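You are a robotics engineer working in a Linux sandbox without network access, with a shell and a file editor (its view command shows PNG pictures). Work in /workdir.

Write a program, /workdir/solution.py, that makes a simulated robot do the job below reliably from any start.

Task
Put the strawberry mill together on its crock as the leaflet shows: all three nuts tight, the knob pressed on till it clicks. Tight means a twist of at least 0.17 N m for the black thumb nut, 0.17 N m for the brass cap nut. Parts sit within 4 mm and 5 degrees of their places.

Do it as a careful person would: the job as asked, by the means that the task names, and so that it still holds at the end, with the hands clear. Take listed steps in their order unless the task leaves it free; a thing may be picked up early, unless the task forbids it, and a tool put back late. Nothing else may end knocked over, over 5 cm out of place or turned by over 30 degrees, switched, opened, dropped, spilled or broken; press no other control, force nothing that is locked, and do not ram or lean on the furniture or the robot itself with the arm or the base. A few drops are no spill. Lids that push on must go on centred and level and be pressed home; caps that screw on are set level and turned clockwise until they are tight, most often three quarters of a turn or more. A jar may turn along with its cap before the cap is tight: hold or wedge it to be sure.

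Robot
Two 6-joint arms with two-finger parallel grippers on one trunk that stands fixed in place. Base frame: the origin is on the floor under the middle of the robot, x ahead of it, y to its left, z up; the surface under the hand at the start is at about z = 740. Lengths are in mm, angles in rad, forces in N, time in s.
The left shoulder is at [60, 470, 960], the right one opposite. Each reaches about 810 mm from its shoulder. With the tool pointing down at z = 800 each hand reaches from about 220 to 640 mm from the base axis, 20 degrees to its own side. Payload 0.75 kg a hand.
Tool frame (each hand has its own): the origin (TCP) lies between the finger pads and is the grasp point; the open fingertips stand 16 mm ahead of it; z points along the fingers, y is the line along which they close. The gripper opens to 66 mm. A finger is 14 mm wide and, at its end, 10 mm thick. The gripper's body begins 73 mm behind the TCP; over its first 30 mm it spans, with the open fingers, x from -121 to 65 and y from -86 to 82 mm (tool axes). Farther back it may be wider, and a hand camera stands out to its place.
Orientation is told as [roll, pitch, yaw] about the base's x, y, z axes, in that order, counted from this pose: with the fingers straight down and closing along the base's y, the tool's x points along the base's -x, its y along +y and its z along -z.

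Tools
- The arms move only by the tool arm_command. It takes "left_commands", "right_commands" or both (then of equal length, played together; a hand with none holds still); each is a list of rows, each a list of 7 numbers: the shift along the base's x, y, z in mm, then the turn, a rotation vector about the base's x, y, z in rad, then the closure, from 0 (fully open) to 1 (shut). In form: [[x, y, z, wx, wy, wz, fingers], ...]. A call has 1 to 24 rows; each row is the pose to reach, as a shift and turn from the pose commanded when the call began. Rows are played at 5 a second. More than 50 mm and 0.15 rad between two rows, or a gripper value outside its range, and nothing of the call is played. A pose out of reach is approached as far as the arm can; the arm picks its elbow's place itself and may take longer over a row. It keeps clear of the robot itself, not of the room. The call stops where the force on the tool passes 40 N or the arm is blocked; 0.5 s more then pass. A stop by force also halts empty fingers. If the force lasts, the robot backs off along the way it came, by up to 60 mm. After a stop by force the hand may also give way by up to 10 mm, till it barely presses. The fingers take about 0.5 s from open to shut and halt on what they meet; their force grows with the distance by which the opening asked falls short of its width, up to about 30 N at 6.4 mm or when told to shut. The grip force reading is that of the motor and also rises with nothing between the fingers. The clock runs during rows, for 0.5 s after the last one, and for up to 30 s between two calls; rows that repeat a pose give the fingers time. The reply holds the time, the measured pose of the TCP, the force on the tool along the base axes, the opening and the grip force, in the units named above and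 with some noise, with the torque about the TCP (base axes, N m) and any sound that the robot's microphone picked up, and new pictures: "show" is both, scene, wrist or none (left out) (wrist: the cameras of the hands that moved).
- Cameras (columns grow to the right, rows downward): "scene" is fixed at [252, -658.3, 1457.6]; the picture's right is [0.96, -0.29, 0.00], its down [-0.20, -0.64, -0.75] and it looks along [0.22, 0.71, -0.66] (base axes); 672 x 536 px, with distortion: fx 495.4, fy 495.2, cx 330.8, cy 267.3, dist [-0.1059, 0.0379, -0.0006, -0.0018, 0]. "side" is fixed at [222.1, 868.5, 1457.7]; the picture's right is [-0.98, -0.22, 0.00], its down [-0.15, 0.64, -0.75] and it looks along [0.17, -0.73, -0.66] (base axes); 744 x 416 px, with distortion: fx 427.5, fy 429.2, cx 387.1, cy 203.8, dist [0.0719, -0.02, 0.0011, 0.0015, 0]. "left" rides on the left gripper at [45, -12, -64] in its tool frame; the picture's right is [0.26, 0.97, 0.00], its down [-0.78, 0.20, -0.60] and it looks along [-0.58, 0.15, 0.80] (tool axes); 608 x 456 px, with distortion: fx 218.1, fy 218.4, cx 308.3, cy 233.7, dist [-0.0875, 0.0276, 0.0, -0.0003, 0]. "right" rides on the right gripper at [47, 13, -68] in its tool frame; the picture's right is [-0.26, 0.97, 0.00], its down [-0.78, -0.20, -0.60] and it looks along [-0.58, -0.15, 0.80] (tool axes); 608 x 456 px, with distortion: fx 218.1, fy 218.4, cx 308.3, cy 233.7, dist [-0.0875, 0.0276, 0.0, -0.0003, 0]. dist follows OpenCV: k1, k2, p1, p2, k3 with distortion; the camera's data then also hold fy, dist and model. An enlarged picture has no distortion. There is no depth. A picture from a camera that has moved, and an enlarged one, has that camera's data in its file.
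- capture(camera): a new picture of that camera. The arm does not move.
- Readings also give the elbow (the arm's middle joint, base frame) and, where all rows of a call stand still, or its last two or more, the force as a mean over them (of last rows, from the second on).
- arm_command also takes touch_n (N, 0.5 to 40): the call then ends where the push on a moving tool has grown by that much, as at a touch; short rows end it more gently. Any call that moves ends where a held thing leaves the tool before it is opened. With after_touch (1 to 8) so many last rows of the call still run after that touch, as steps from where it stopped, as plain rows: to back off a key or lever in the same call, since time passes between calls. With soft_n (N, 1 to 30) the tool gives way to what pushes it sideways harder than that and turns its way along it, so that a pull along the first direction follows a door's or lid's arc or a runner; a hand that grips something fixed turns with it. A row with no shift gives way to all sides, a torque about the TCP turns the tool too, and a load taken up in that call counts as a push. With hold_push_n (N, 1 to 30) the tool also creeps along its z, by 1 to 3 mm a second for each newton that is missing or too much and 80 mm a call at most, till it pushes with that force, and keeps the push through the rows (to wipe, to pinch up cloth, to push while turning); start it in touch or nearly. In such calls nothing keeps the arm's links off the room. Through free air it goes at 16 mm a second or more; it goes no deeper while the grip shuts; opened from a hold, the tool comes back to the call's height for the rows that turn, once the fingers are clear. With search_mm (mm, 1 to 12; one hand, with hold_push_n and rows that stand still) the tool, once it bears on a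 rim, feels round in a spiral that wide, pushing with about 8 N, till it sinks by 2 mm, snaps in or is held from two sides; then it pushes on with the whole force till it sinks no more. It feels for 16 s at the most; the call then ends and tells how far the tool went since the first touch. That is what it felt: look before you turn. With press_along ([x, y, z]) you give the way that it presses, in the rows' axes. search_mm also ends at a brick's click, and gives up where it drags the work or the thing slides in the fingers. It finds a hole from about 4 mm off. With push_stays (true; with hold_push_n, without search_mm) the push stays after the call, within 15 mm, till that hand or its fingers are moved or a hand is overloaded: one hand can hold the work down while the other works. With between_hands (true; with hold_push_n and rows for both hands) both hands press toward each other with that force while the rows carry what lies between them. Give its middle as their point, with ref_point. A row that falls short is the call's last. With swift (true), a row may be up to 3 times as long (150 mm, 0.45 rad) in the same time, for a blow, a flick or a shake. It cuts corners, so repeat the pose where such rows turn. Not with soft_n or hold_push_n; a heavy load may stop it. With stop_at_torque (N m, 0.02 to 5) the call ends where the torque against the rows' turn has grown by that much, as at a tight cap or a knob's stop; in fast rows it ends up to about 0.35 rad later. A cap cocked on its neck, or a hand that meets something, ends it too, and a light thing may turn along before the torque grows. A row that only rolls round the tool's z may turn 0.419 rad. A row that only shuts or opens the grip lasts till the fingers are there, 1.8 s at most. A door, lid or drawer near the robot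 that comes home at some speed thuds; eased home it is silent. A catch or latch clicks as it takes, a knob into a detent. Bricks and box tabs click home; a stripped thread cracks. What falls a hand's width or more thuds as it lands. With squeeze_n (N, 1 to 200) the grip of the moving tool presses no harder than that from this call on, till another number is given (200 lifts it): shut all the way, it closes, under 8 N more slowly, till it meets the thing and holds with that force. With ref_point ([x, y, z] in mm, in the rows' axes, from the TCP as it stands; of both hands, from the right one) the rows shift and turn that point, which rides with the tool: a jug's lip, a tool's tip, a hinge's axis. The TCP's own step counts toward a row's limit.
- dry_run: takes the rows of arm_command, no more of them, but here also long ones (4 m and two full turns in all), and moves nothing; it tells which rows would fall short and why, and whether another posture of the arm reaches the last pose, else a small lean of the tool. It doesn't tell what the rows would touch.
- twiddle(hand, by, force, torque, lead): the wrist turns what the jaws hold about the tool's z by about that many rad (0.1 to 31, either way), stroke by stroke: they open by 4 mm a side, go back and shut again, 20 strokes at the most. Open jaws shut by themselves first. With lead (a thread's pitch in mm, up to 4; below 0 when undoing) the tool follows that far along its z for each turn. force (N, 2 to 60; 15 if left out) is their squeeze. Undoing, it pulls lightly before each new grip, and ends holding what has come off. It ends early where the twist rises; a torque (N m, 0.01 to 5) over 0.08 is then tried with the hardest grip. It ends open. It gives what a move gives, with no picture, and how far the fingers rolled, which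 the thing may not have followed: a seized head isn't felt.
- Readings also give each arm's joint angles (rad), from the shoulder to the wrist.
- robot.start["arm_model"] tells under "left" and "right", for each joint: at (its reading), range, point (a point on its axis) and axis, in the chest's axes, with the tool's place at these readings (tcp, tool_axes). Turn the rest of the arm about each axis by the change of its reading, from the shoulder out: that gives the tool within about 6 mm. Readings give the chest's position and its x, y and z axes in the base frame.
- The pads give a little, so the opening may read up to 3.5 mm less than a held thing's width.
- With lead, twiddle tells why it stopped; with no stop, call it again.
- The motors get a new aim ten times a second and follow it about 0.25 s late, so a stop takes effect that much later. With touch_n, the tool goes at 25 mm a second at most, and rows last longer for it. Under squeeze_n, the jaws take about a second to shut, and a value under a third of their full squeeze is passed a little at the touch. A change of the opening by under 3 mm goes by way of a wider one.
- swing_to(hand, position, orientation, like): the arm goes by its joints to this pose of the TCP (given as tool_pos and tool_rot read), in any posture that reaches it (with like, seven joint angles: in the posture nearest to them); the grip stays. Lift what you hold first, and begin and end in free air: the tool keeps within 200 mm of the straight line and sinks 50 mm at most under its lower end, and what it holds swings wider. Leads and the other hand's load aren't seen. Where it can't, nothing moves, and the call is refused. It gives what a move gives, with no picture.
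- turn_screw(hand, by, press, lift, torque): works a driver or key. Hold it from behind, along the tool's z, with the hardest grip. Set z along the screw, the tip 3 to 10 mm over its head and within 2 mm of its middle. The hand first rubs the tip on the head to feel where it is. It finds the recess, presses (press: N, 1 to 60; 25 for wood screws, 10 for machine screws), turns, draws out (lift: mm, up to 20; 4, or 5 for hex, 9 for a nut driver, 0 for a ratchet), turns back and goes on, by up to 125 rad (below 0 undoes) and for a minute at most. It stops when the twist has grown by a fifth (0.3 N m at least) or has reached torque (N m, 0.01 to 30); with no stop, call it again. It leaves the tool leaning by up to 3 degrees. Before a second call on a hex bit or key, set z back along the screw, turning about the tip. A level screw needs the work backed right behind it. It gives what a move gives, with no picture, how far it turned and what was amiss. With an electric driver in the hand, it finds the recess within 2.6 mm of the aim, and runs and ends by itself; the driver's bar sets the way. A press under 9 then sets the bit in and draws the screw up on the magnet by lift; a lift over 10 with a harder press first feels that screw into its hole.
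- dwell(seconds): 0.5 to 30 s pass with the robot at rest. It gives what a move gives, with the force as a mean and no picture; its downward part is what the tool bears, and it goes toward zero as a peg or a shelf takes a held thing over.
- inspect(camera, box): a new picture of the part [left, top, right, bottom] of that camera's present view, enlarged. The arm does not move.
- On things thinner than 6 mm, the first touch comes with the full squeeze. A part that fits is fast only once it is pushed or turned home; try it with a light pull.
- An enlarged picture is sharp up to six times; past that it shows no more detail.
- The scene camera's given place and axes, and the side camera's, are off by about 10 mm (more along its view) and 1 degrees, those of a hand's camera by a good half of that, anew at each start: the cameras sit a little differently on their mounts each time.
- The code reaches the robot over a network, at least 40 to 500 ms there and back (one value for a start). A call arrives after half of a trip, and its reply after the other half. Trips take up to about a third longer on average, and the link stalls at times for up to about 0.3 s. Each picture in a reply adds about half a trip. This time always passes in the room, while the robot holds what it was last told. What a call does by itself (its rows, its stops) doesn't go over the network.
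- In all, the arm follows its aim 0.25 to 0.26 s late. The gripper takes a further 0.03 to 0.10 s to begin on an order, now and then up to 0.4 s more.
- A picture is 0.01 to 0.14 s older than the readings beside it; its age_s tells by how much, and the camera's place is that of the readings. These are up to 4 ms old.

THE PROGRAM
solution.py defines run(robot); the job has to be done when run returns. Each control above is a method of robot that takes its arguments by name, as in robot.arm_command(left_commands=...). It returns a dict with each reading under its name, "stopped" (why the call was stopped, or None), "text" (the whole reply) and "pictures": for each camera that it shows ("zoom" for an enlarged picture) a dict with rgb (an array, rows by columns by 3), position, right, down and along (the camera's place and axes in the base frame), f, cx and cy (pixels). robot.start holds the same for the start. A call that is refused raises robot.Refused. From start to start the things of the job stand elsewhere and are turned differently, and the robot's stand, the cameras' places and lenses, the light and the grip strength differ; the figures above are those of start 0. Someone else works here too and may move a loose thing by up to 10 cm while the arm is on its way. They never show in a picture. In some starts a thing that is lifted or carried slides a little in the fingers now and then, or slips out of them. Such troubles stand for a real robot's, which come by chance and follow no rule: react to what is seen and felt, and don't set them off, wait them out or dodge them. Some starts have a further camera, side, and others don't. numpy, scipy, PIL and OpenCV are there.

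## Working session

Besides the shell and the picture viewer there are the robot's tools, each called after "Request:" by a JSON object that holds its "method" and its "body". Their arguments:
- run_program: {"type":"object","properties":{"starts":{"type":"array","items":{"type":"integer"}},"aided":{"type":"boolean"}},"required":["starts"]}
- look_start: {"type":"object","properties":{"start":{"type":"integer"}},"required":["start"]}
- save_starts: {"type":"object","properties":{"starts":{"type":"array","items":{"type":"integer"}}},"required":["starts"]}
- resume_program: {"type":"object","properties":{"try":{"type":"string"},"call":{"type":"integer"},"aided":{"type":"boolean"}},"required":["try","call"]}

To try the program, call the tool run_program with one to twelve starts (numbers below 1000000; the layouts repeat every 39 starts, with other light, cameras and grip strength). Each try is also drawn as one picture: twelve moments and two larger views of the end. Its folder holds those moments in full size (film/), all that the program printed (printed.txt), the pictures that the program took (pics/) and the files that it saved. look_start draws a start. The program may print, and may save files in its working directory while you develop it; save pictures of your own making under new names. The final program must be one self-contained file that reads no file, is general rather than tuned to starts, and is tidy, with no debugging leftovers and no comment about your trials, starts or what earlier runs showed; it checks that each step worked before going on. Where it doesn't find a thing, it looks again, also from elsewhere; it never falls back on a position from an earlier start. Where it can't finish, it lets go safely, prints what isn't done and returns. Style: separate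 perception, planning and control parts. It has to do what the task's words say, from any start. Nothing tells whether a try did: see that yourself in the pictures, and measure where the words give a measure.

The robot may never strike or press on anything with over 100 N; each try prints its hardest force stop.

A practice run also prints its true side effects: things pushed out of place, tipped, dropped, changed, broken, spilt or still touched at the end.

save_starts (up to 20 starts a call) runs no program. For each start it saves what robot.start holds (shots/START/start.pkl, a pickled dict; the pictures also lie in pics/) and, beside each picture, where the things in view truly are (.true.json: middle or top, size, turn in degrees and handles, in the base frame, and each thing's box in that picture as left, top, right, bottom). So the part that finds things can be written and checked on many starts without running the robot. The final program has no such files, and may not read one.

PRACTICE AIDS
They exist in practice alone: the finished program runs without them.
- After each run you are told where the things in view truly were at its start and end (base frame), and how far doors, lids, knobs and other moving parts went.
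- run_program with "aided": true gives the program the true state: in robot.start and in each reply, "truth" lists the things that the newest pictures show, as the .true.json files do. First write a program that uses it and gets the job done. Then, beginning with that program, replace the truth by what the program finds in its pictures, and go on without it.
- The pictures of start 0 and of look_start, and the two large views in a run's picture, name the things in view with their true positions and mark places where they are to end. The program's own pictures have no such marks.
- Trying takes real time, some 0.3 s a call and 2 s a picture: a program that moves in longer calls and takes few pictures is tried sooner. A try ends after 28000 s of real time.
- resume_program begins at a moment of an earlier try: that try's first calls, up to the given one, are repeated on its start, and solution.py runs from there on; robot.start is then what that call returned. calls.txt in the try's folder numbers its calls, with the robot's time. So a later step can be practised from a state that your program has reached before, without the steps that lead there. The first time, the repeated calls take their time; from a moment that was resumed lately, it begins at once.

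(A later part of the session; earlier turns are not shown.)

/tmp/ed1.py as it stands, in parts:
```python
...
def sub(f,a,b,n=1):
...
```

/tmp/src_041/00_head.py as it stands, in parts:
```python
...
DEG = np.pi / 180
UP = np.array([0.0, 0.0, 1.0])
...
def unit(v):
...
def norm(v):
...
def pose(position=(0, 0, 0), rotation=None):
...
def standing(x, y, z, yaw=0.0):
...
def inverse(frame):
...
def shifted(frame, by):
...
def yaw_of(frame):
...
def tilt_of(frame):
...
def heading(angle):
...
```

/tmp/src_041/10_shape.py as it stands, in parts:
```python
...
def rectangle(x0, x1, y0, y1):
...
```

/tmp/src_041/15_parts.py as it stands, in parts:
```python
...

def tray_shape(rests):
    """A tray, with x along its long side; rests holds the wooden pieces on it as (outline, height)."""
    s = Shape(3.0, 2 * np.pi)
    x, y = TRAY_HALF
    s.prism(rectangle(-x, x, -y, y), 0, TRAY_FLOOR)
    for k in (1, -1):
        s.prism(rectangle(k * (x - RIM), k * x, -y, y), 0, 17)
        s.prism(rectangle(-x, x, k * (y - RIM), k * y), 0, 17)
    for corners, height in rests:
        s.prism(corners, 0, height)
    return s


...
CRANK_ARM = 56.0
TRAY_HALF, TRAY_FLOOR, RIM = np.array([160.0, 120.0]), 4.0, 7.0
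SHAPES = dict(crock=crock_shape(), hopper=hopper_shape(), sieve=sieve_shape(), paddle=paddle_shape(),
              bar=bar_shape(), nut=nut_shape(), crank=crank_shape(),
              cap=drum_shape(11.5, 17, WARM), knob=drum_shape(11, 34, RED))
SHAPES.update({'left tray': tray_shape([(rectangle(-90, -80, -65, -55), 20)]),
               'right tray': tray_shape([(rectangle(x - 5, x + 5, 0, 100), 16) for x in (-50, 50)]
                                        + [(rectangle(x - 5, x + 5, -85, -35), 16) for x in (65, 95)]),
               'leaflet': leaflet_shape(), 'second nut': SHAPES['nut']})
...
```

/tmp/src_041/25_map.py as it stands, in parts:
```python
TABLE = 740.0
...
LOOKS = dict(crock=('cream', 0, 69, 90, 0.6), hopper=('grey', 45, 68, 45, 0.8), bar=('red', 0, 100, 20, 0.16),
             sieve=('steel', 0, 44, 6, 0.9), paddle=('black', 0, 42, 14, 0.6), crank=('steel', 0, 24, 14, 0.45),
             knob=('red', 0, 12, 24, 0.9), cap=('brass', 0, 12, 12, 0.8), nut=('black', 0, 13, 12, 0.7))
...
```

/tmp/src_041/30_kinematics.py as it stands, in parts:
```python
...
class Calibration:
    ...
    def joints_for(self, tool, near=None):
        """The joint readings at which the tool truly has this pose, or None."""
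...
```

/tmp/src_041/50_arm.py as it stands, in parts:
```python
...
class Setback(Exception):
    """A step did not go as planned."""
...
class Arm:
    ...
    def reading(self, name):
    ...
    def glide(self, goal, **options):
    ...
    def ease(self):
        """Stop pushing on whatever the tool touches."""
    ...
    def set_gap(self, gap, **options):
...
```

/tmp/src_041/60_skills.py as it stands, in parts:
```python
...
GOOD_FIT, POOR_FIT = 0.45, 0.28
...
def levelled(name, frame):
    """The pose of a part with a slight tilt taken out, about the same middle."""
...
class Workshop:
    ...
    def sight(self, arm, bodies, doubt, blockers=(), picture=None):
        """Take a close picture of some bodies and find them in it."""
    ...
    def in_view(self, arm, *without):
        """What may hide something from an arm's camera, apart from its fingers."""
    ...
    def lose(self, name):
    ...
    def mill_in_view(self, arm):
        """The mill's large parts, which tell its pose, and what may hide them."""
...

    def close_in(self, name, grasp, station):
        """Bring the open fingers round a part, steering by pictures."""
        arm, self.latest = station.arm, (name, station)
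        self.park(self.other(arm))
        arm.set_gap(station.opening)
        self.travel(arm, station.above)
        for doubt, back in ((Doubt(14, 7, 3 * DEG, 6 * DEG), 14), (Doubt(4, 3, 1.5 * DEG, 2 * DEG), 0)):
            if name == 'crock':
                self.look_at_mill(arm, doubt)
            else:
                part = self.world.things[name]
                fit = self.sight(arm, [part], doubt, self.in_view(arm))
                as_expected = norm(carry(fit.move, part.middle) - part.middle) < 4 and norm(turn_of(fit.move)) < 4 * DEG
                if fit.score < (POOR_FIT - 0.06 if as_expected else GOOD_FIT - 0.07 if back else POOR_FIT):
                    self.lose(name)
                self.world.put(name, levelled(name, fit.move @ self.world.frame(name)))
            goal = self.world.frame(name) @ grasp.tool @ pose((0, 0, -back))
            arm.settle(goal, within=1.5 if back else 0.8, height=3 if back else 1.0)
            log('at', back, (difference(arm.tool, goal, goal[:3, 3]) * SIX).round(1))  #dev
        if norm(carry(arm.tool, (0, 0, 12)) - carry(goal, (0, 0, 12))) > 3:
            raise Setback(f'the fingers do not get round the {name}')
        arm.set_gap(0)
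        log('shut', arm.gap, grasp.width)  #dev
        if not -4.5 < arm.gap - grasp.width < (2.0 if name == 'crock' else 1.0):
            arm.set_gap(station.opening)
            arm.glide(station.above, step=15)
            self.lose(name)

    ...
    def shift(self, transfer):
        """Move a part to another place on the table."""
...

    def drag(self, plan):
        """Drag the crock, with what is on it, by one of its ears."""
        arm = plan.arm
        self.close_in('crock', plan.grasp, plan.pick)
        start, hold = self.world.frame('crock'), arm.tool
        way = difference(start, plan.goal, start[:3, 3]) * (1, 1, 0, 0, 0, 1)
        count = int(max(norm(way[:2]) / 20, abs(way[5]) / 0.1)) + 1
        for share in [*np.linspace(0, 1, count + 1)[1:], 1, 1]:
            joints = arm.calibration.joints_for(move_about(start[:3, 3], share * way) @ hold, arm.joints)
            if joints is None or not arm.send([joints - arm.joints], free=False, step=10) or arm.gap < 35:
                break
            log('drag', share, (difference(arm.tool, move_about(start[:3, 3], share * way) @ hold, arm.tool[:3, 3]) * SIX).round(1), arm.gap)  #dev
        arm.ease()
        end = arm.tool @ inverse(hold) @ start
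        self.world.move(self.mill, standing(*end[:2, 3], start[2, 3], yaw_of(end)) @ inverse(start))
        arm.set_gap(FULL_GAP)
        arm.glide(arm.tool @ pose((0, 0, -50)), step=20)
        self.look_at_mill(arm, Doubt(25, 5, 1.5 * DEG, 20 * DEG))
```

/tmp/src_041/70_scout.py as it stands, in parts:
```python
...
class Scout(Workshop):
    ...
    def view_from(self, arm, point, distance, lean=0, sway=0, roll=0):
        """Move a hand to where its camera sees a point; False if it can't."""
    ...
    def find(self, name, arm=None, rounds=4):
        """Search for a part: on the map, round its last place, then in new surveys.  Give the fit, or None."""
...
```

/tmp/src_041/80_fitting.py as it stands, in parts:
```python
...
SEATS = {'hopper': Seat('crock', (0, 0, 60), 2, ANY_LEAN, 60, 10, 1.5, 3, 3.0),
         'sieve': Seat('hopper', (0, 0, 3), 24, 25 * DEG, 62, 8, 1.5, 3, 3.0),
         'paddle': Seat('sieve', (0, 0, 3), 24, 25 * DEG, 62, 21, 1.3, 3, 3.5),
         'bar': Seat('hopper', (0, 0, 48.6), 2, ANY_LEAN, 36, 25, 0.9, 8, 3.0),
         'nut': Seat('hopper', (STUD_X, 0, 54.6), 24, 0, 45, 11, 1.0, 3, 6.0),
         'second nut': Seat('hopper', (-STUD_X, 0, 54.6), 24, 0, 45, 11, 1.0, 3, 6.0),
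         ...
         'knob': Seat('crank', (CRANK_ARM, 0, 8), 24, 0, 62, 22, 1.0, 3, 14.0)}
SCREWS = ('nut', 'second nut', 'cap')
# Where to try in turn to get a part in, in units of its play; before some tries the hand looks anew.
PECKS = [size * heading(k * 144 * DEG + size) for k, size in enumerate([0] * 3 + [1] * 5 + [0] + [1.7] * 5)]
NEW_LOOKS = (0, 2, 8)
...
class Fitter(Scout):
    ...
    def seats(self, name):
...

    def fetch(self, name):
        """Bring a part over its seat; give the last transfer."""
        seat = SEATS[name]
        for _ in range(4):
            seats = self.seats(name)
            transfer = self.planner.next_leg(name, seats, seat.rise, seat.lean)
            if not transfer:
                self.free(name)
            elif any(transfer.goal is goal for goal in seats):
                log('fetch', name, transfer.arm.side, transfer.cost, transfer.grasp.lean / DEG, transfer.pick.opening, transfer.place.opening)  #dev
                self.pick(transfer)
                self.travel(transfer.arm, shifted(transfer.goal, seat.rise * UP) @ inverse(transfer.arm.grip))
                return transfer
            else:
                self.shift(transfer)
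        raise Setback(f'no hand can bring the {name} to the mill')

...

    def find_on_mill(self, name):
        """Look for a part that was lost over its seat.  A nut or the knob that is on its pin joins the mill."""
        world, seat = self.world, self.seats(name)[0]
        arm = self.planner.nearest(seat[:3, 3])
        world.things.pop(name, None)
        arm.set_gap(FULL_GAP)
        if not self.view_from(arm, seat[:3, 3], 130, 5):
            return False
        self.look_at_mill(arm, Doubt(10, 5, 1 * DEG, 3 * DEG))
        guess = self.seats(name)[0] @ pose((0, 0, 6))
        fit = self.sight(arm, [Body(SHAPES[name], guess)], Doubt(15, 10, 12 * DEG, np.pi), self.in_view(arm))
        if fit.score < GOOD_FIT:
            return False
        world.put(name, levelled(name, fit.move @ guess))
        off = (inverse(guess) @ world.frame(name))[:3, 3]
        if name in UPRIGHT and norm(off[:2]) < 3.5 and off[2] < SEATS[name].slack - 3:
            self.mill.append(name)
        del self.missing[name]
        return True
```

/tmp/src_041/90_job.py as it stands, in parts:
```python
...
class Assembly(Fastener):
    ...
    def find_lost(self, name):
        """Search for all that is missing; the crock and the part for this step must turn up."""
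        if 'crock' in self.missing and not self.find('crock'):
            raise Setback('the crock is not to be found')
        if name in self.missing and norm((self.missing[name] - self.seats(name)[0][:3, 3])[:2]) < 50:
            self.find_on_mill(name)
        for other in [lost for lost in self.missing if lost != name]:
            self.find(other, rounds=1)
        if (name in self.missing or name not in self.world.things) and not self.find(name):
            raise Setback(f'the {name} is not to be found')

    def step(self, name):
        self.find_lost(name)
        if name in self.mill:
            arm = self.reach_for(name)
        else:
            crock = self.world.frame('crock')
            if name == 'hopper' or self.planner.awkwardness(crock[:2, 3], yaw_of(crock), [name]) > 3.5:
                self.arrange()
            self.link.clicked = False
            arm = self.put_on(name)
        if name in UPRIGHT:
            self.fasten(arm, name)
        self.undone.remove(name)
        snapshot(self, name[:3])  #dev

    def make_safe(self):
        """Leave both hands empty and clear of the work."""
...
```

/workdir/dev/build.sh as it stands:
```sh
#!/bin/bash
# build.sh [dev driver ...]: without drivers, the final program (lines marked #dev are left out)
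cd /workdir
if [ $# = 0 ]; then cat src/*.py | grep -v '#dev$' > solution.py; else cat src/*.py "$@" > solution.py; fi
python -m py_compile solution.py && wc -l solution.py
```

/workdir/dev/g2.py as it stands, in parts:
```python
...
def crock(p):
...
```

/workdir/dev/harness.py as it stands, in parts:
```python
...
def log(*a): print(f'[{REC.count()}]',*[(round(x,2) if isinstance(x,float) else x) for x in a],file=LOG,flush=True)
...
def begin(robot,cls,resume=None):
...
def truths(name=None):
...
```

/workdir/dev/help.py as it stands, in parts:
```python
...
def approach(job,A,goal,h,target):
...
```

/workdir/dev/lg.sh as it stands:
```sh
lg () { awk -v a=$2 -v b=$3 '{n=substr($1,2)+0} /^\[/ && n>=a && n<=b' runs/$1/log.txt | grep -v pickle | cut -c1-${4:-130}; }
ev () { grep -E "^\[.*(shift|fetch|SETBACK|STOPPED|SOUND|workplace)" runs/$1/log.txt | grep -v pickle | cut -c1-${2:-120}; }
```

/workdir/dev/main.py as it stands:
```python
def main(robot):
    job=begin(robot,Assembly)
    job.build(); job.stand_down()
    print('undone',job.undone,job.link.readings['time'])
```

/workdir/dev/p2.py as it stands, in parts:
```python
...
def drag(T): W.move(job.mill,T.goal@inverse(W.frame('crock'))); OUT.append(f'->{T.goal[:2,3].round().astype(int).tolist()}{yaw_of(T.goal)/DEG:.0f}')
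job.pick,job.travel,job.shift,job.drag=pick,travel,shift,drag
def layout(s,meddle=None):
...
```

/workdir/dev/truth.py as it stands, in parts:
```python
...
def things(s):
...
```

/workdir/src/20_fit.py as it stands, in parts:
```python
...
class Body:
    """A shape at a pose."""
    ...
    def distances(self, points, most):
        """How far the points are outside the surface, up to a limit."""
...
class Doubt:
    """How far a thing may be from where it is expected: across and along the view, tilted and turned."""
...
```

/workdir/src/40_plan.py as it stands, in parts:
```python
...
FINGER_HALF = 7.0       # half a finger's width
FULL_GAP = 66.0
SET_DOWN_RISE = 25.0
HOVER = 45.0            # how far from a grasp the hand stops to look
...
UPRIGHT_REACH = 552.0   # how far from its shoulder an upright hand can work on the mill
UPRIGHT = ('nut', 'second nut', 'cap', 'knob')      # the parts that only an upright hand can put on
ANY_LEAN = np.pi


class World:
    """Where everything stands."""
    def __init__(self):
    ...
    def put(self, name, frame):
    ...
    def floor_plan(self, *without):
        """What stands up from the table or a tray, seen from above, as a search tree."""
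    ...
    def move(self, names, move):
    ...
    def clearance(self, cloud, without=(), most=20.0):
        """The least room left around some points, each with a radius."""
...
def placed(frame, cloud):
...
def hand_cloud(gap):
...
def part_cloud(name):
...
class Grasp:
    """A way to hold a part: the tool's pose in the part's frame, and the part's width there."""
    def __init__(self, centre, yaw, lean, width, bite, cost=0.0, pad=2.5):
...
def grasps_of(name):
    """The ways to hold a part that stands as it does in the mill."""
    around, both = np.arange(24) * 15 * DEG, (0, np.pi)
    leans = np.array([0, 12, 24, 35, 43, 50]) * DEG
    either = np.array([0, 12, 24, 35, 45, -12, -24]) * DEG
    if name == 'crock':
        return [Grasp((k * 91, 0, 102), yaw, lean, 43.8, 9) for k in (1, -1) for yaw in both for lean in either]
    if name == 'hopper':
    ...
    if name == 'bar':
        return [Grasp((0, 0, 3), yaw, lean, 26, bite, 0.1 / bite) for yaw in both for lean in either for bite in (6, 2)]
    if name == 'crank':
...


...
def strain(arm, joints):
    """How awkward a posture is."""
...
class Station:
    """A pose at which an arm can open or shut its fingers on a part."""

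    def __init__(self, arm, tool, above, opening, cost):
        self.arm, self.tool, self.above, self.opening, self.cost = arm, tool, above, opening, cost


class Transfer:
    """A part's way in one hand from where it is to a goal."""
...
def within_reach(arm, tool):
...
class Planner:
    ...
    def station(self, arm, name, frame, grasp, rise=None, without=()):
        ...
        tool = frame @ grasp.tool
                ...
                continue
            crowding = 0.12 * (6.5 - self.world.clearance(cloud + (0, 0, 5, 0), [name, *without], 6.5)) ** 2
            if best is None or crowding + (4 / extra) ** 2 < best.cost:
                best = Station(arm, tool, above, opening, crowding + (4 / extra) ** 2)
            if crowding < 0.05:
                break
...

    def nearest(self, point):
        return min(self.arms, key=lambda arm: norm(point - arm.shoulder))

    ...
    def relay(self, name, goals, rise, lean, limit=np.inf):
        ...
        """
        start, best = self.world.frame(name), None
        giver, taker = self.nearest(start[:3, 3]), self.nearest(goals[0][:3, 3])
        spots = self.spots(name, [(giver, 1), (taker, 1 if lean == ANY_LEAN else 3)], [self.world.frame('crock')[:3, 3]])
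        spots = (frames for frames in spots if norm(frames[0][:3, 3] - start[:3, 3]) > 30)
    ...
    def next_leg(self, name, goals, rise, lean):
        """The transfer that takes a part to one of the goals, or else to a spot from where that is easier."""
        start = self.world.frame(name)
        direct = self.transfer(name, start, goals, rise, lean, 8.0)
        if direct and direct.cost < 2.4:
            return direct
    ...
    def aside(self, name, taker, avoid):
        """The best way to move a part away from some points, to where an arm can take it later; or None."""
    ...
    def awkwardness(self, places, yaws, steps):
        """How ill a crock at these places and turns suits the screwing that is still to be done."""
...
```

View /workdir/view/a.png

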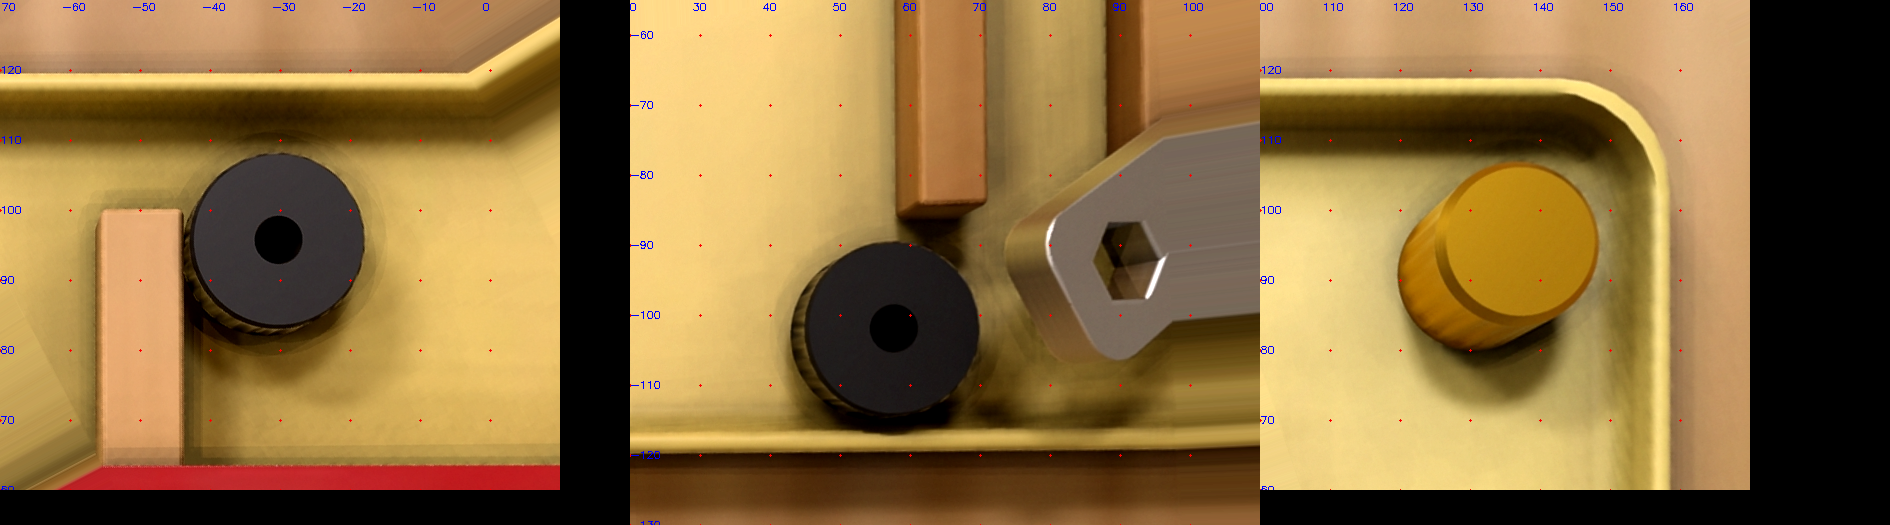

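```bash
cd /workdir; python - <<'EOF'
exec(open('/tmp/ed1.py').read())
sub('src/15_parts.py','''def tray_shape(rests):''','''def tray_shape(depth, rests):''')
sub('src/15_parts.py','''-y, y), 0, 17)''','''-y, y), 0, depth)''')
sub('src/15_parts.py','''k * y), 0, 17)''','''k * y), 0, depth)''')
sub('src/15_parts.py','''np.array([160.0, 120.0]), 4.0, 7.0''','''np.array([160.0, 120.0]), 4.0, 5.0''')
sub('src/15_parts.py','''tray_shape([(rectangle(-90, -80, -65, -55), 20)]),
               'right tray': tray_shape([(rectangle(x - 5, x + 5, 0, 100), 16) for x in (-50, 50)]
                                        + [(rectangle(x - 5, x + 5, -85, -35), 16) for x in (65, 95)]),''','''tray_shape(18, [(rectangle(-90, -80, -65, -55), 20)]),
               'right tray': tray_shape(16, [(rectangle(x - 6, x + 6, 0, 100), 16) for x in (-50, 50)]
                                        + [(rectangle(x - 6, x + 6, -85, -35), 16) for x in (65, 95)]),''')
sub('src/40_plan.py','''        return [Grasp((0, 0, 3), yaw, lean, 26, bite, 0.1 / bite) for yaw in both for lean in either for bite in (6, 2)]''',
'''        return [Grasp((x, 0, 3), yaw, lean, 26, bite, 0.1 / bite + abs(x) / 16)
                for x in (0, 24, -24) for yaw in both for lean in either for bite in (6, 2)]''')
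sub('src/40_plan.py','''    def __init__(self, arm, tool, above, opening, cost):
        self.arm, self.tool, self.above, self.opening, self.cost = arm, tool, above, opening, cost
''','''    def __init__(self, arm, tool, above, opening, room, cost):
        self.arm, self.tool, self.above, self.opening = arm, tool, above, opening
        self.room, self.cost = room, cost   # room is what the fingers have to spare beside them
''')
sub('src/40_plan.py','''            crowding = 0.12 * (6.5 - self.world.clearance(cloud + (0, 0, 5, 0), [name, *without], 6.5)) ** 2
            if best is None or crowding + (4 / extra) ** 2 < best.cost:
                best = Station(arm, tool, above, opening, crowding + (4 / extra) ** 2)
''','''            room = self.world.clearance(cloud + (0, 0, 5, 0), [name, *without], AMPLE_ROOM)
            crowding = 0.12 * (AMPLE_ROOM - room) ** 2
            if best is None or crowding + (4 / extra) ** 2 < best.cost:
                best = Station(arm, tool, above, opening, room, crowding + (4 / extra) ** 2)
''')
sub('src/40_plan.py','''ANY_LEAN = np.pi
''','''ANY_LEAN = np.pi
AMPLE_ROOM, SCANT_ROOM = 7.0, 3.5   # between a finger and its surroundings
NUDGE = 18.0            # how far a part is slid in one go
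''')
sub('src/40_plan.py','''    def nearest(self, point):
''','''    def finger_room(self, name):
        """The room for the fingers in the best grasp on a part, up to what will do; below 0 if there is no grasp."""
        frame, best = self.world.frame(name), -1.0
        for grasp, arm in itertools.product(sorted(grasps_of(name), key=lambda g: g.cost), self.arms):
            station = within_reach(arm, frame @ grasp.tool) and self.station(arm, name, frame, grasp)
            best = max(best, station.room) if station else best
            if best >= SCANT_ROOM:
                break
        return best

    def way_out(self, name):
        """How the shut fingertips can slide a low round part towards the open, or None."""
        if name not in SCREWS:
            return None
        world, frame = self.world, self.world.frame(name)
        ways = np.array([heading(angle) for angle in np.arange(36) * 10 * DEG])
        rooms = world.floor_plan(name).query(frame[:2, 3] + ways[:, None, :2] * np.arange(0, 40, 3.0)[:, None])[0]
        scores = np.minimum(rooms, 40).mean(1) * (rooms.min(1) > min(rooms[0, 0], 15) - 0.7)
        if scores.max() < rooms[0, 0] + 2:
            return None
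        way, top, best = NUDGE * ways[scores.argmax()], SHAPES[name].edges[:, 2].max(), None
        for lean, yaw, arm in itertools.product(np.arange(0, 50, 8) * DEG, np.arange(12) * 30 * DEG, self.arms):
            behind = -3 * bool(lean) * unit(way) @ frame[:3, :3]
            grasp = Grasp(behind + (top + 2) * UP, yaw, lean, 0, 0, pad=FINGER_HALF * bool(lean))
            tool = frame @ grasp.tool
            stops = tool @ pose((0, 0, -HOVER)), tool, shifted(tool, way)
            postures = [arm.calibration.joints_for(stop) for stop in stops]
            if (all(joints is not None for joints in postures)
                    and all(world.clearance(placed(stop, hand_cloud(0)), [name], 4) > 3.5 for stop in stops)):
                station = Station(arm, tool, stops[0], 0, AMPLE_ROOM, max(strain(arm, joints) for joints in postures) / 2)
                plan = Transfer(name, grasp, station, station, shifted(frame, way))
                best = plan if best is None or plan.cost < best.cost else best
        return best

    def neighbours(self, name, fixed):
        """The small loose parts close to a part, the closest first."""
        points = placed(self.world.frame(name), part_cloud(name))[:, :3]
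        gaps = {other: body.distances(points, 35).min() for other, body in self.world.things.items()
                if other.split()[-1] in LOOKS and other not in (name, 'hopper', *fixed)}
        return sorted((other for other in gaps if gaps[other] < 35), key=gaps.get)

    def nearest(self, point):
''')
sub('src/40_plan.py','''        start = self.world.frame(name)
        direct = self.transfer(name, start, goals, rise, lean, 8.0)
''','''        if self.finger_room(name) < 0:
            return None
        start = self.world.frame(name)
        direct = self.transfer(name, start, goals, rise, lean, 8.0)
''')
sub('src/40_plan.py','''        start, best = self.world.frame(name), None
        spots = self.spots(name, [(self.nearest(start[:3, 3]), 1), (taker, 2)], avoid)
''','''        if self.finger_room(name) < 0:
            return None
        start, best = self.world.frame(name), None
        spots = self.spots(name, [(self.nearest(start[:3, 3]), 1), (taker, 2)], avoid)
''')
sub('src/80_fitting.py','''SCREWS = ('nut', 'second nut', 'cap')
''','')
sub('src/40_plan.py','''UPRIGHT = ('nut', 'second nut', 'cap', 'knob')      # the parts that only an upright hand can put on
''','''SCREWS = ('nut', 'second nut', 'cap')
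UPRIGHT = (*SCREWS, 'knob')     # the parts that only an upright hand can put on
''')
sub('src/60_skills.py','''    def close_in(self, name, grasp, station):
        """Bring the open fingers round a part, steering by pictures."""
''','''    def approach(self, name, grasp, station):
        """Bring the fingers to their place at a part, steering by pictures."""
''')
sub('src/60_skills.py','''            raise Setback(f'the fingers do not get round the {name}')
        arm.set_gap(0)
''','''            raise Setback(f'the fingers do not get to the {name}')

    def close_in(self, name, grasp, station):
        """Shut the fingers on a part."""
        arm = station.arm
        self.approach(name, grasp, station)
        arm.set_gap(0)
''')
sub('src/60_skills.py','''    def drag(self, plan):
''','''    def nudge(self, plan):
        """Slide a part along with the shut fingertips pressed on its top."""
        arm, name = plan.arm, plan.name
        way = (plan.goal - self.world.frame(name))[:3, 3]
        log('nudge', name, arm.side, plan.cost, plan.grasp.lean / DEG, way)  #dev
        self.approach(name, plan.grasp, plan.pick)
        arm.glide(shifted(arm.tool, -2 * UP), force=-5 * UP, free=False, step=6)
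        start = arm.tool
        for push in (0.5, 1.5, 2.5, 3.5, 4.5, 6):
            arm.glide(shifted(start, way), force=push * unit(way) - 5 * UP, free=False, step=5)
            moved = (arm.tool - start)[:3, 3]
            log('slid', push, moved.round(1), arm.reading('contact_force').round(), [t[1:4] for t in truths([name.split()[-1], 'right tray'])])  #dev
            if moved @ unit(way) > 0.7 * norm(way):
                break
        self.world.move([name], pose(moved * (0.7, 0.7, 0)))
        arm.ease()
        arm.glide(shifted(arm.tool, 15 * UP) @ pose((0, 0, -25)), step=15)
        fit = self.sight(arm, [self.world.things[name]], Doubt(16, 4, 2 * DEG))
        if fit.score < GOOD_FIT - 0.07:
            self.lose(name)
        self.world.put(name, levelled(name, fit.move @ self.world.frame(name)))

    def drag(self, plan):
''')
sub('src/80_fitting.py','''    def fetch(self, name):
        """Bring a part over its seat; give the last transfer."""
        seat = SEATS[name]
''','''    def make_room(self, name):
        """Slide a part out of its corner, or take a neighbour away from it; False if neither can be done."""
        plan = self.planner.way_out(name)
        if plan:
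            self.nudge(plan)
            return True
        avoid = [self.world.frame(other)[:3, 3] for other in (name, 'crock')]
        for other in self.planner.neighbours(name, self.mill):
            transfer = self.planner.aside(other, self.planner.nearest(avoid[1]), avoid)
            if transfer:
                self.shift(transfer)
                return True
        return False

    def fetch(self, name):
        """Bring a part over its seat; give the last transfer."""
        seat = SEATS[name]
        for _ in range(4):
            if self.planner.finger_room(name) >= SCANT_ROOM or not self.make_room(name):
                break
''')
EOF
cat > dev/x7.py <<'EOF'
def main(robot):
    job=begin(robot,Assembly); W=job.world; PL=job.planner; A=job.arms[1]; T=W.frame('right tray')
    tr=lambda n:[t[1:4] for t in truths([n,'right tray'])]
    for name,at,way in (('nut',(-120,80),(-1,1)),('cap',(120,80),(1,1))):
        try:
            goals=[T@standing(*at,4,k*np.pi/6) for k in range(12)]
            job.shift(PL.transfer(name,W.frame(name),goals,SET_DOWN_RISE))
            d=T[:3,:3]@unit((*way,0))
            for k in range(2):
                fp=W.floor_plan; W.floor_plan=lambda *a:cKDTree((W.frame(name)[:3,3]-15*d)[None,:2])
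                plan=PL.way_out(name); W.floor_plan=fp
                job.nudge(plan); print('in',name,(inverse(T)@W.frame(name))[:3,3].round(1),plan.grasp.lean/DEG,tr(name))
            for k in range(4):
                r=PL.finger_room(name); print('room',r)
                if r>=SCANT_ROOM or not job.make_room(name): break
                print('out',name,(inverse(T)@W.frame(name))[:3,3].round(1),tr(name))
            job.shift(PL.aside(name,A,[W.frame('crock')[:3,3]])); print('moved',tr(name))
        except Setback as e: print(name,e); job.make_safe()
EOF
dev/build.sh dev/harness.py dev/x7.py; grep -n "log('nudge'" src/*.py
```

```text
3075 solution.py
src/60_skills.py:230:        log('nudge', name, arm.side, plan.cost, plan.grasp.lean / DEG, way)  #dev
src/85_fastening.py:64:            log('nudge', arm.roll, arm.twist, arm.reading('ft_torque')[2])  #dev
```

Request:
{"method": "resume_program", "body": {"try": "041_start24", "call": 75, "aided": true}}

```text
start 24: the program ran to its end; ended at 399 s after 189 calls; force stops 0; side effects: none; picture: runs/044_start24/film.png
truly, at the start (base frame, mm): stoneware crock middle [480.0, 36.0, 795.0], turned 11.0 degrees; mill hopper middle [622.0, 348.0, 775.0], turned -74.0 degrees; sieve disc middle [464.0, 335.0, 754.0], turned 102.0 degrees; mill paddle middle [487.0, 225.0, 777.0], turned -78.0 degrees; red bridge bar middle [555.0, -305.0, 759.0], turned 0.0 degrees; mill crank middle [627.0, -57.0, 753.0], turned 85.0 degrees; black thumb nut middle [609.0, -514.0, 747.0], turned 144.0 degrees; black thumb nut middle [585.0, -205.0, 747.0], turned 128.0 degrees; brass cap nut middle [400.0, -158.0, 748.0], turned 29.0 degrees; red crank knob middle [476.0, -140.0, 757.0], turned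 -50.0 degrees; yellow hopper tray middle [558.0, 298.0, 749.0], turned -78.0 degrees
truly, at the end (base frame, mm): stoneware crock middle [480.0, 36.0, 795.0], turned 11.0 degrees; mill hopper middle [622.0, 348.0, 775.0], turned -74.0 degrees; sieve disc middle [464.0, 335.0, 754.0], turned 102.0 degrees; mill paddle middle [487.0, 225.0, 777.0], turned -78.0 degrees; red bridge bar middle [556.0, -305.0, 759.0], turned 0.0 degrees; mill crank middle [627.0, -57.0, 753.0], turned 85.0 degrees; black thumb nut middle [609.0, -514.0, 747.0], turned 144.0 degrees; black thumb nut middle [448.0, -418.0, 751.0], turned 32.0 degrees; brass cap nut middle [366.0, -197.0, 748.0], turned -21.0 degrees; red crank knob middle [476.0, -140.0, 757.0], turned -50.0 degrees; yellow crank tray middle [556.0, -355.0, 748.0], turned -90.0 degrees; yellow hopper tray middle [558.0, 298.0, 749.0], turned -78.0 degrees
resumed ('041_start24', 'map') 1.0
in nut [-132.    91.7    4.3] 0.0 [([609.0, -514.0, 747.0], 144.0, 0), ([422.0, -265.0, 751.0], 33.0, 0), ([555.0, -355.0, 748.0], -90.0, 0)]
in nut [-143.6  101.3    4.1] 0.0 [([609.0, -514.0, 747.0], 144.0, 0), ([410.0, -255.0, 751.0], 33.0, 0), ([555.0, -355.0, 748.0], -90.0, 0)]
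room -1.0
out nut [-134.2   93.1    4.4] [([609.0, -514.0, 747.0], 144.0, 0), ([420.0, -263.0, 751.0], 34.0, 0), ([555.0, -355.0, 748.0], -90.0, 0)]
room -1.0
out nut [-134.1   84.2    4.4] [([609.0, -514.0, 747.0], 144.0, 0), ([420.0, -272.0, 751.0], 33.0, 0), ([555.0, -355.0, 748.0], -90.0, 0)]
room 5.3831770558387335
moved [([609.0, -514.0, 747.0], 144.0, 0), ([447.0, -419.0, 751.0], 32.0, 0), ([555.0, -355.0, 748.0], -90.0, 0)]
in cap [137.   88.7   4.4] 32.0 [([691.0, -265.0, 752.0], 129.0, 0), ([555.0, -355.0, 748.0], -90.0, 0)]
in cap [146.9  93.6   4.3] 32.0 [([701.0, -260.0, 752.0], 129.0, 0), ([556.0, -355.0, 748.0], -90.0, 0)]
room -1.0
out cap [128.   87.7   4.2] [([682.0, -266.0, 752.0], 129.0, 0), ([556.0, -355.0, 748.0], -90.0, 0)]
room 3.7566390065049107
moved [([366.0, -197.0, 748.0], -21.0, 0), ([556.0, -355.0, 748.0], -90.0, 0)]
```

```bash
cd /workdir; grep -E "slid|nudge" runs/044_start24/log.txt | cut -c1-62; source dev/lg.sh; ev 041_start22 100 | head -12; grep -n -m1 SETBACK runs/041_start22/log.txt; lg 041_start22 120 175 120 | grep -v "candidates"
```

```text
[97] nudge nut right 0.0 0.0 [-13.79  11.57   0.  ]
[105] slid 0.5 [-13.4  11.3   0.2] [ 9.  3. -0.] [([609.0, -51
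[108] nudge nut right 0.0 0.0 [-13.79  11.57   0.  ]
[118] slid 0.5 [-12.8  10.1   0.2] [ 8.  2. -1.] [([609.0, -51
[121] nudge nut right 0.0 0.0 [ 11.57 -13.79   0.  ]
[132] slid 0.5 [10.5 -8.8 -0.4] [-3.  2.  9.] [([609.0, -514.0
[135] nudge nut right 0.0 0.0 [  3.13 -17.73   0.  ]
[148] slid 0.5 [  3.7 -17.8   0.3] [ 5.  3. -2.] [([609.0, -51
[198] nudge cap right 0.76 32.0 [11.57 13.79  0.  ]
[208] slid 0.5 [11.9  8.3  0.4] [-14.  -5.   9.] [([692.0, -26
[211] nudge cap right 0.95 32.0 [11.57 13.79  0.  ]
[223] slid 0.5 [12.2  6.9 -0. ] [-12.  -5.   9.] [([701.0, -26
[226] nudge cap right 0.98 32.0 [-16.91  -6.16   0.  ]
[239] slid 0.5 [-19.9  -6.4   0.7] [14.  5.  1.] [([683.0, -26
[116] workplace [346. 180.] -56.85 1.55 now 22.97 0.0
[140] workplace [343.99 182.43] -57.13 1.2 now 1.2 0.0
[140] fetch hopper left 0.17 0.0 27.8 27.8
[159] SETBACK hopper the crock is not where it was 
[162] STOPPED arm_command stopped in row 5 (left hand): the held thing left the tool; the commanded 
[162] SETBACK hopper the hopper slipped out of the fingers 
[237] SETBACK hopper the hopper is not to be found 
[305] SETBACK hopper the hopper is not to be found 
[373] SETBACK hopper the hopper is not to be found 
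[441] SETBACK hopper the hopper is not to be found 
[509] SETBACK hopper the hopper is not to be found 
74:[159] SETBACK hopper the crock is not where it was 
[120] locate crock 0.56 400 [-0.1  0.3  0.4  0.1 -0.2 -0.1] 0.36
[121] at 14 [ 0.1  0.3 -0.   0.1  0.1  0. ]
[122] locate crock 0.47 400 [-0.1  0.  -0.  -0.1  0.  -0. ] 0.25
[124] at 0 [ 0.5 -0.4 -0.8 -0.1 -0.1 -0. ]
[125] shut 43.8 43.8
[126] drag 0.11 [-2.7  3.6  0.6  0.5  0.5 -0.3] 43.8
[127] drag 0.22 [ 0.9  0.8  0.1 -0.1 -0.1  0.1] 43.8
[128] drag 0.33 [ 1.1  1.4  0.1 -0.1 -0.1  0.3] 43.8
[129] drag 0.44 [1.1 1.9 0.1 0.  0.1 0.3] 43.8
[130] drag 0.56 [ 0.7  0.5 -0.1 -0.2 -0.1  0.1] 43.8
[131] drag 0.67 [ 0.3 -0.7  0.3  0.1  0.1 -0.1] 43.8
[132] drag 0.78 [-0.3 -0.8 -0.3 -0.1  0.  -0.2] 43.8
[133] drag 0.89 [ 0.2 -0.2 -0.3 -0.2 -0.  -0.3] 43.8
[134] drag 1.0 [-0.  -0.3 -0.1  0.4  0.3  0.4] 43.8
[135] drag 1 [ 0.6 -1.3 -0.2  0.1 -0.   0.5] 43.8
[136] drag 1 [ 1.9 -2.5 -0.4 -0.3 -0.3  0.4] 44.0
[140] locate crock 0.6 400 [ 0.7 -0.8  0.3  0.2 -0.2  0.1] 0.26
[140] workplace [343.99 182.43] -57.13 1.2 now 1.2 0.0
[140] fetch hopper left 0.17 0.0 27.8 27.8
[143] locate hopper 0.72 400 [-0.3 -0.2  0.5  0.2  0.   0.1] 0.28
[145] at 14 [ 0.2 -0.6 -2.   0.1 -0.5 -0.2]
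[146] locate hopper 0.69 400 [-0.1 -0.1 -0.2  0.2  0.  -0. ] 0.21
[149] at 0 [ 0.5 -0.4  0.1  0.  -0.3 -0. ]
[150] shut 4.9 5.8
[152] locate hopper 0.65 400 [ 2.2 -0.9 -1.5 -0.8 -0.6 -1.1] 0.29
[152] grip 4.9 [ 1.09 84.95 66.83] [0.2 0.7]
[155] locate hopper 0.09 400 [ 1.2 -0.6  4.  10.5  3.2  0.8] 0.27
[156] locate hopper 0.54 400 [  7.9  -4.5 -25.5 -11.5  -6.7  -2.2] 0.83
[156] grip 6.2 [-2.44 68.54 91.11] [-6.8 11.6]
[156] vantage 0.8 [46. 46. 30.]
[158] locate crock 0.26 396 [ 0.5 -0.6  1.1  0.2  0.1 -0.3] 0.2
[159] locate crock 0.24 392 [ 0.6 -0.6  2.3  0.7  0.4 -0.4] 0.22
[159] SETBACK hopper the crock is not where it was 
[162] STOPPED arm_command stopped in row 5 (left hand): the held thing left the tool; the commanded pose is now the meas
[162] SETBACK hopper the hopper slipped out of the fingers 
[173] locate crock 0.37 400 [ -1.1 -10.5  -1.3  -1.3   0.5 -57.1] 1.58
```

```bash
cd /workdir; python - <<'EOF'
exec(open('/tmp/ed1.py').read())
s=open('src/80_fitting.py').read(); a=s.index('    def find_on_mill')
s=s[:a]+'''    def find_on_mill(self, name):
        """Look for a part that was lost over its seat.  A nut or the knob that is on its pin joins the mill."""
        world, guess = self.world, self.seats(name)[0] @ pose((0, 0, 6))
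        arm, part = self.planner.nearest(guess[:3, 3]), Body(SHAPES[name], guess)
        world.things.pop(name, None)
        arm.set_gap(FULL_GAP)
        if not self.view_from(arm, part.middle, 130, 5):
            return False
        fit = self.sight(arm, [part], Doubt(20, 12, 20 * DEG, np.pi), self.in_view(arm))
        if fit.score < GOOD_FIT:
            return False
        world.put(name, levelled(name, fit.move @ guess))
        bodies, blockers = self.mill_in_view(arm)
        around = self.sight(arm, bodies, Doubt(12, 5, 1 * DEG, 5 * DEG), blockers + [world.things[name]])
        if around.score > POOR_FIT:
            world.move(self.mill, around.move)
        off = (inverse(self.seats(name)[0]) @ world.frame(name))[:3, 3]
        if name in UPRIGHT and norm(off[:2]) < 3.5 and off[2] < SEATS[name].slack + 3:
            self.mill.append(name)
        for found in (name, 'crock'):
            self.missing.pop(found, None)
        return True
'''
open('src/80_fitting.py','w').write(s)
sub('src/90_job.py','''        if 'crock' in self.missing and not self.find('crock'):
            raise Setback('the crock is not to be found')
        if name in self.missing and norm((self.missing[name] - self.seats(name)[0][:3, 3])[:2]) < 50:
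            self.find_on_mill(name)
''','''        if name in self.missing and norm(self.missing[name] - self.seats(name)[0][:3, 3]) < 130:
            self.find_on_mill(name)
        if 'crock' in self.missing and not self.find('crock'):
            raise Setback('the crock is not to be found')
''')
sub('src/90_job.py','''        if (name in self.missing or name not in self.world.things) and not self.find(name):
''','''        if (name in self.missing or name not in self.world.things) and not (self.find(name) or self.find_on_mill(name)):
''')
sub('src/90_job.py','''            if name == 'hopper' or self.planner.awkwardness(crock[:2, 3], yaw_of(crock), [name]) > 3.5:
''','''            ill_placed = name == 'hopper' or self.planner.awkwardness(crock[:2, 3], yaw_of(crock), [name]) > 3.5
            if ill_placed and self.world.frame(name)[2, 3] < TABLE + 40:
''')
sub('src/40_plan.py','''        if name not in SCREWS:
            return None
        world, frame = self.world, self.world.frame(name)
''','''        world, frame = self.world, self.world.frame(name)
        if name not in SCREWS or frame[2, 3] > TABLE + 10 or tilt_of(frame) > 5 * DEG:
            return None
''')
sub('dev/p2.py','''job.pick,job.travel''','''def nudge(T): OUT.append(f'nudge:{T.name[:3]}{T.grasp.lean/DEG:.0f}'); W.put(T.name,T.goal)
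job.nudge=nudge
job.pick,job.travel''')
EOF
(timeout 500 python dev/p2.py 0 1 5 6 7 8 9 10 11 12 > /tmp/p2a.txt 2>&1 &) ; timeout 500 python dev/p2.py 21 3 13 23 25 26 27 2 4 20 > /tmp/p2b.txt 2>&1; sleep 15; cat /tmp/p2a.txt /tmp/p2b.txt | cut -c1-330
```

```text
0 | ->[410, 196]-165 hop:l0/0.1 | sie:l0/0.2 | pad:l0/0.1 | bar:r0/0.3 bar:l0/0.4 | nut:r0/0.1 nut:l0/0.1 | nudge:sec0 sec:r0/0.5 sec:l0/0.1 | cra:r0/0.3 cra:l0/0.1 | cap:l0/0.2 | kno:r0/0.1 kno:l0/0.1 t18
1 | pad:r0/0.2 ->[386, -100]-13 hop:l24/0.9 | sie:l24/1.3 | pad:r0/0.1 | bar:r0/0.2 | nudge:nut16 nut:r35/2.5 nut:r0/0.2 | sec:r0/0.2 | cra:r0/7.1 cra:r0/0.1 | cap:r24/1.0 cap:r0/0.1 | kno:r0/0.1 t55
5 | ->[362, 196]130 hop:l0/0.2 | sie:l0/0.1 | pad:l0/0.1 | bar:r0/0.3 bar:l0/0.2 | nut:r12/0.2 nut:l0/0.1 | nudge:sec0 sec:r0/0.4 sec:l0/0.1 | cra:r12/2.7 cra:l0/0.1 | cap:r0/0.3 cap:l0/0.1 | kno:l0/1.4 t18
6 | ->[386, -84]158 hop:l12/0.6 | sie:l24/1.0 | pad:l24/1.1 | bar:r0/0.2 | nut:r0/0.3 | sec:r12/0.7 sec:r0/0.2 | cra:r24/3.8 cra:r0/0.1 | cap:r0/0.2 | kno:r35/1.5 kno:r0/0.1 t41
7 | pad:l0/0.1 ->[418, 220]114 hop:l0/0.2 | sie:l0/0.1 | pad:l0/0.1 | bar:r0/0.7 bar:l12/0.5 | nut:r12/0.4 nut:l0/0.1 | sec:r35/2.1 sec:l0/0.1 | cra:l45/3.6 cra:l0/0.1 | cap:r12/0.7 cap:l0/0.1 | kno:r12/0.8 kno:l0/0.1 t20
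8 | ->[418, -148]-19 hop:l35/1.8 | sie:l12/0.3 sie:r12/0.5 | pad:l12/0.2 pad:r12/0.2 | bar:r0/0.1 | nut:r0/0.1 | sec:r0/0.9 | cra:r0/0.1 | cap:r0/0.1 | kno:r0/0.1 t16
9 | ->[386, 156]-170 hop:l0/0.1 | sie:l0/0.1 | pad:l43/2.1 pad:l0/0.1 | bar:r0/1.9 bar:r0/1.9 bar:l24/0.8 | nut:r12/0.2 nut:l0/0.7 | sec:r12/0.2 sec:l0/0.7 | cra:r12/1.3 cra:l12/0.2 | cap:r12/0.6 cap:l0/0.7 | kno:r12/0.4 kno:l0/0.7 t24
10 | cra:r12/2.8 nut:r0/0.1 ->[482, -116]-1 hop:l45/2.3 | sie:l12/0.3 sie:r24/2.3 | pad:l12/0.2 pad:r12/0.7 | bar:r12/0.2 | ->[482, -116]-91 nut:r0/0.1 | ->[482, -124]-11 sec:r0/0.1 | cra:r12/0.3 | cap:r0/0.3 | ->[482, 132]-11 kno:r24/1.2 kno:r12/0.3 kno:l24/0.9 kno:l0/0.1 t28
11 | ->[386, 196]109 hop:l0/0.1 | sie:l0/0.1 | pad:l0/0.1 | bar:r0/0.3 bar:l-12/1.3 | nut:r12/0.2 nut:l0/0.1 | nudge:sec0 sec:r24/1.9 sec:l0/0.1 | cra:r43/5.0 cra:l12/0.7 | cap:r12/0.3 cap:l0/0.1 | kno:l0/0.1 t23
12 | ->[346, 180]-62 hop:l0/0.2 | sie:l24/0.8 | pad:l0/0.1 | bar:r0/0.3 bar:l12/0.5 | nut:r0/0.2 nut:l0/0.1 | sec:r24/1.0 sec:l0/0.1 | cra:r0/2.7 cra:l0/0.1 | cap:r0/0.1 cap:l0/0.1 | kno:r0/0.2 kno:l0/0.1 t19
21 | ->[330, 108]14 hop:l0/0.1 | sie:l12/0.2 | pad:l0/0.1 | bar:r35/2.3 | nut:r0/0.2 nut:l0/0.3 | sec:r0/0.2 sec:l0/0.3 | cra:r12/1.2 | nudge:cap24 cap:r12/0.7 cap:l0/0.3 | kno:r0/0.2 kno:l0/0.3 t19
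3 | ->[330, -92]-14 hop:l12/0.3 | sie:l24/0.9 | pad:l24/0.8 | bar:r0/0.2 | nut:r0/0.1 | sec:r24/1.3 sec:r0/0.2 | cra:r0/5.2 cra:r0/0.1 | cap:r24/0.8 cap:r0/0.2 | kno:r0/0.6 t52
13 | ->[330, 156]145 hop:l0/0.2 | sie:l0/0.1 | pad:l0/0.1 | bar:r0/0.3 bar:l24/0.8 | nut:r0/0.1 nut:l0/0.1 | sec:r0/0.2 sec:l0/0.1 | cra:r-12/0.4 cra:l0/0.2 | cap:r12/0.9 cap:l0/0.1 | kno:r0/0.1 kno:l0/0.1 t16
23 | ->[410, 212]18 hop:l0/0.2 | sie:l0/0.1 | pad:l0/0.1 | bar:r12/0.4 bar:l0/0.3 | nut:r24/0.8 nut:l0/0.1 | sec:r0/0.4 sec:l0/0.1 | cra:r0/0.4 cra:l0/0.1 | cap:r0/0.4 cap:l0/0.1 | kno:r0/0.3 kno:l0/0.1 t15
25 | cap:r0/0.1 kno:r0/0.1 ->[386, -100]-18 hop:l24/0.7 | sie:l24/1.3 | pad:r24/0.6 | bar:r0/0.2 | nut:r0/1.8 | sec:r0/0.1 | cra:r12/3.6 cra:r0/0.1 | cap:r0/0.1 | kno:r0/0.1 t20
26 | ->[386, 156]12 hop:l0/0.1 | sie:l0/0.1 | pad:l0/0.1 | bar:r0/0.3 bar:l12/0.7 | nut:l0/0.4 | sec:r12/0.3 sec:l0/0.6 | cra:r12/3.6 cra:l12/0.3 | cap:r12/0.5 cap:l0/0.7 | kno:r12/0.4 kno:l0/0.7 t41
27 | ->[330, -92]163 hop:l12/0.3 | sie:l24/0.9 | pad:l24/0.9 | bar:r0/0.4 | nut:r0/0.3 | sec:r0/0.1 | cra:r43/4.7 cra:r0/0.2 | cap:r0/0.1 | kno:r0/0.1 t16
2 | pad:l0/0.1 ->[394, 220]115 hop:l0/0.1 | sie:l0/0.1 | pad:l0/0.1 | bar:r0/0.3 bar:l24/1.6 | nut:r0/0.1 nut:l0/0.1 | sec:r0/0.1 sec:l0/0.1 | cra:r12/2.8 cra:l0/0.1 | cap:l0/2.0 | kno:r24/0.7 kno:l0/0.1 t24
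4 | ->[354, 180]113 hop:l0/0.1 | sie:l0/0.2 | pad:l0/0.1 | bar:r0/0.3 bar:l0/0.3 | nut:r35/2.1 nut:l0/0.1 | sec:r0/0.3 sec:l0/0.1 | cra:r35/2.1 | cap:r0/0.3 cap:l0/0.1 | kno:r0/0.1 kno:l0/0.1 t16
20 | ->[418, -148]165 hop:l35/1.6 | sie:l12/0.3 sie:r12/0.5 | pad:l12/0.2 pad:r12/0.2 | bar:r0/0.1 | nut:r0/0.1 | sec:r0/1.6 | cra:r12/3.5 cra:r0/0.1 | cap:r0/0.1 | kno:r43/2.7 kno:r0/0.1 t37
```

```bash
cd /workdir; dev/build.sh dev/harness.py dev/main.py
```

```text
3065 solution.py
```

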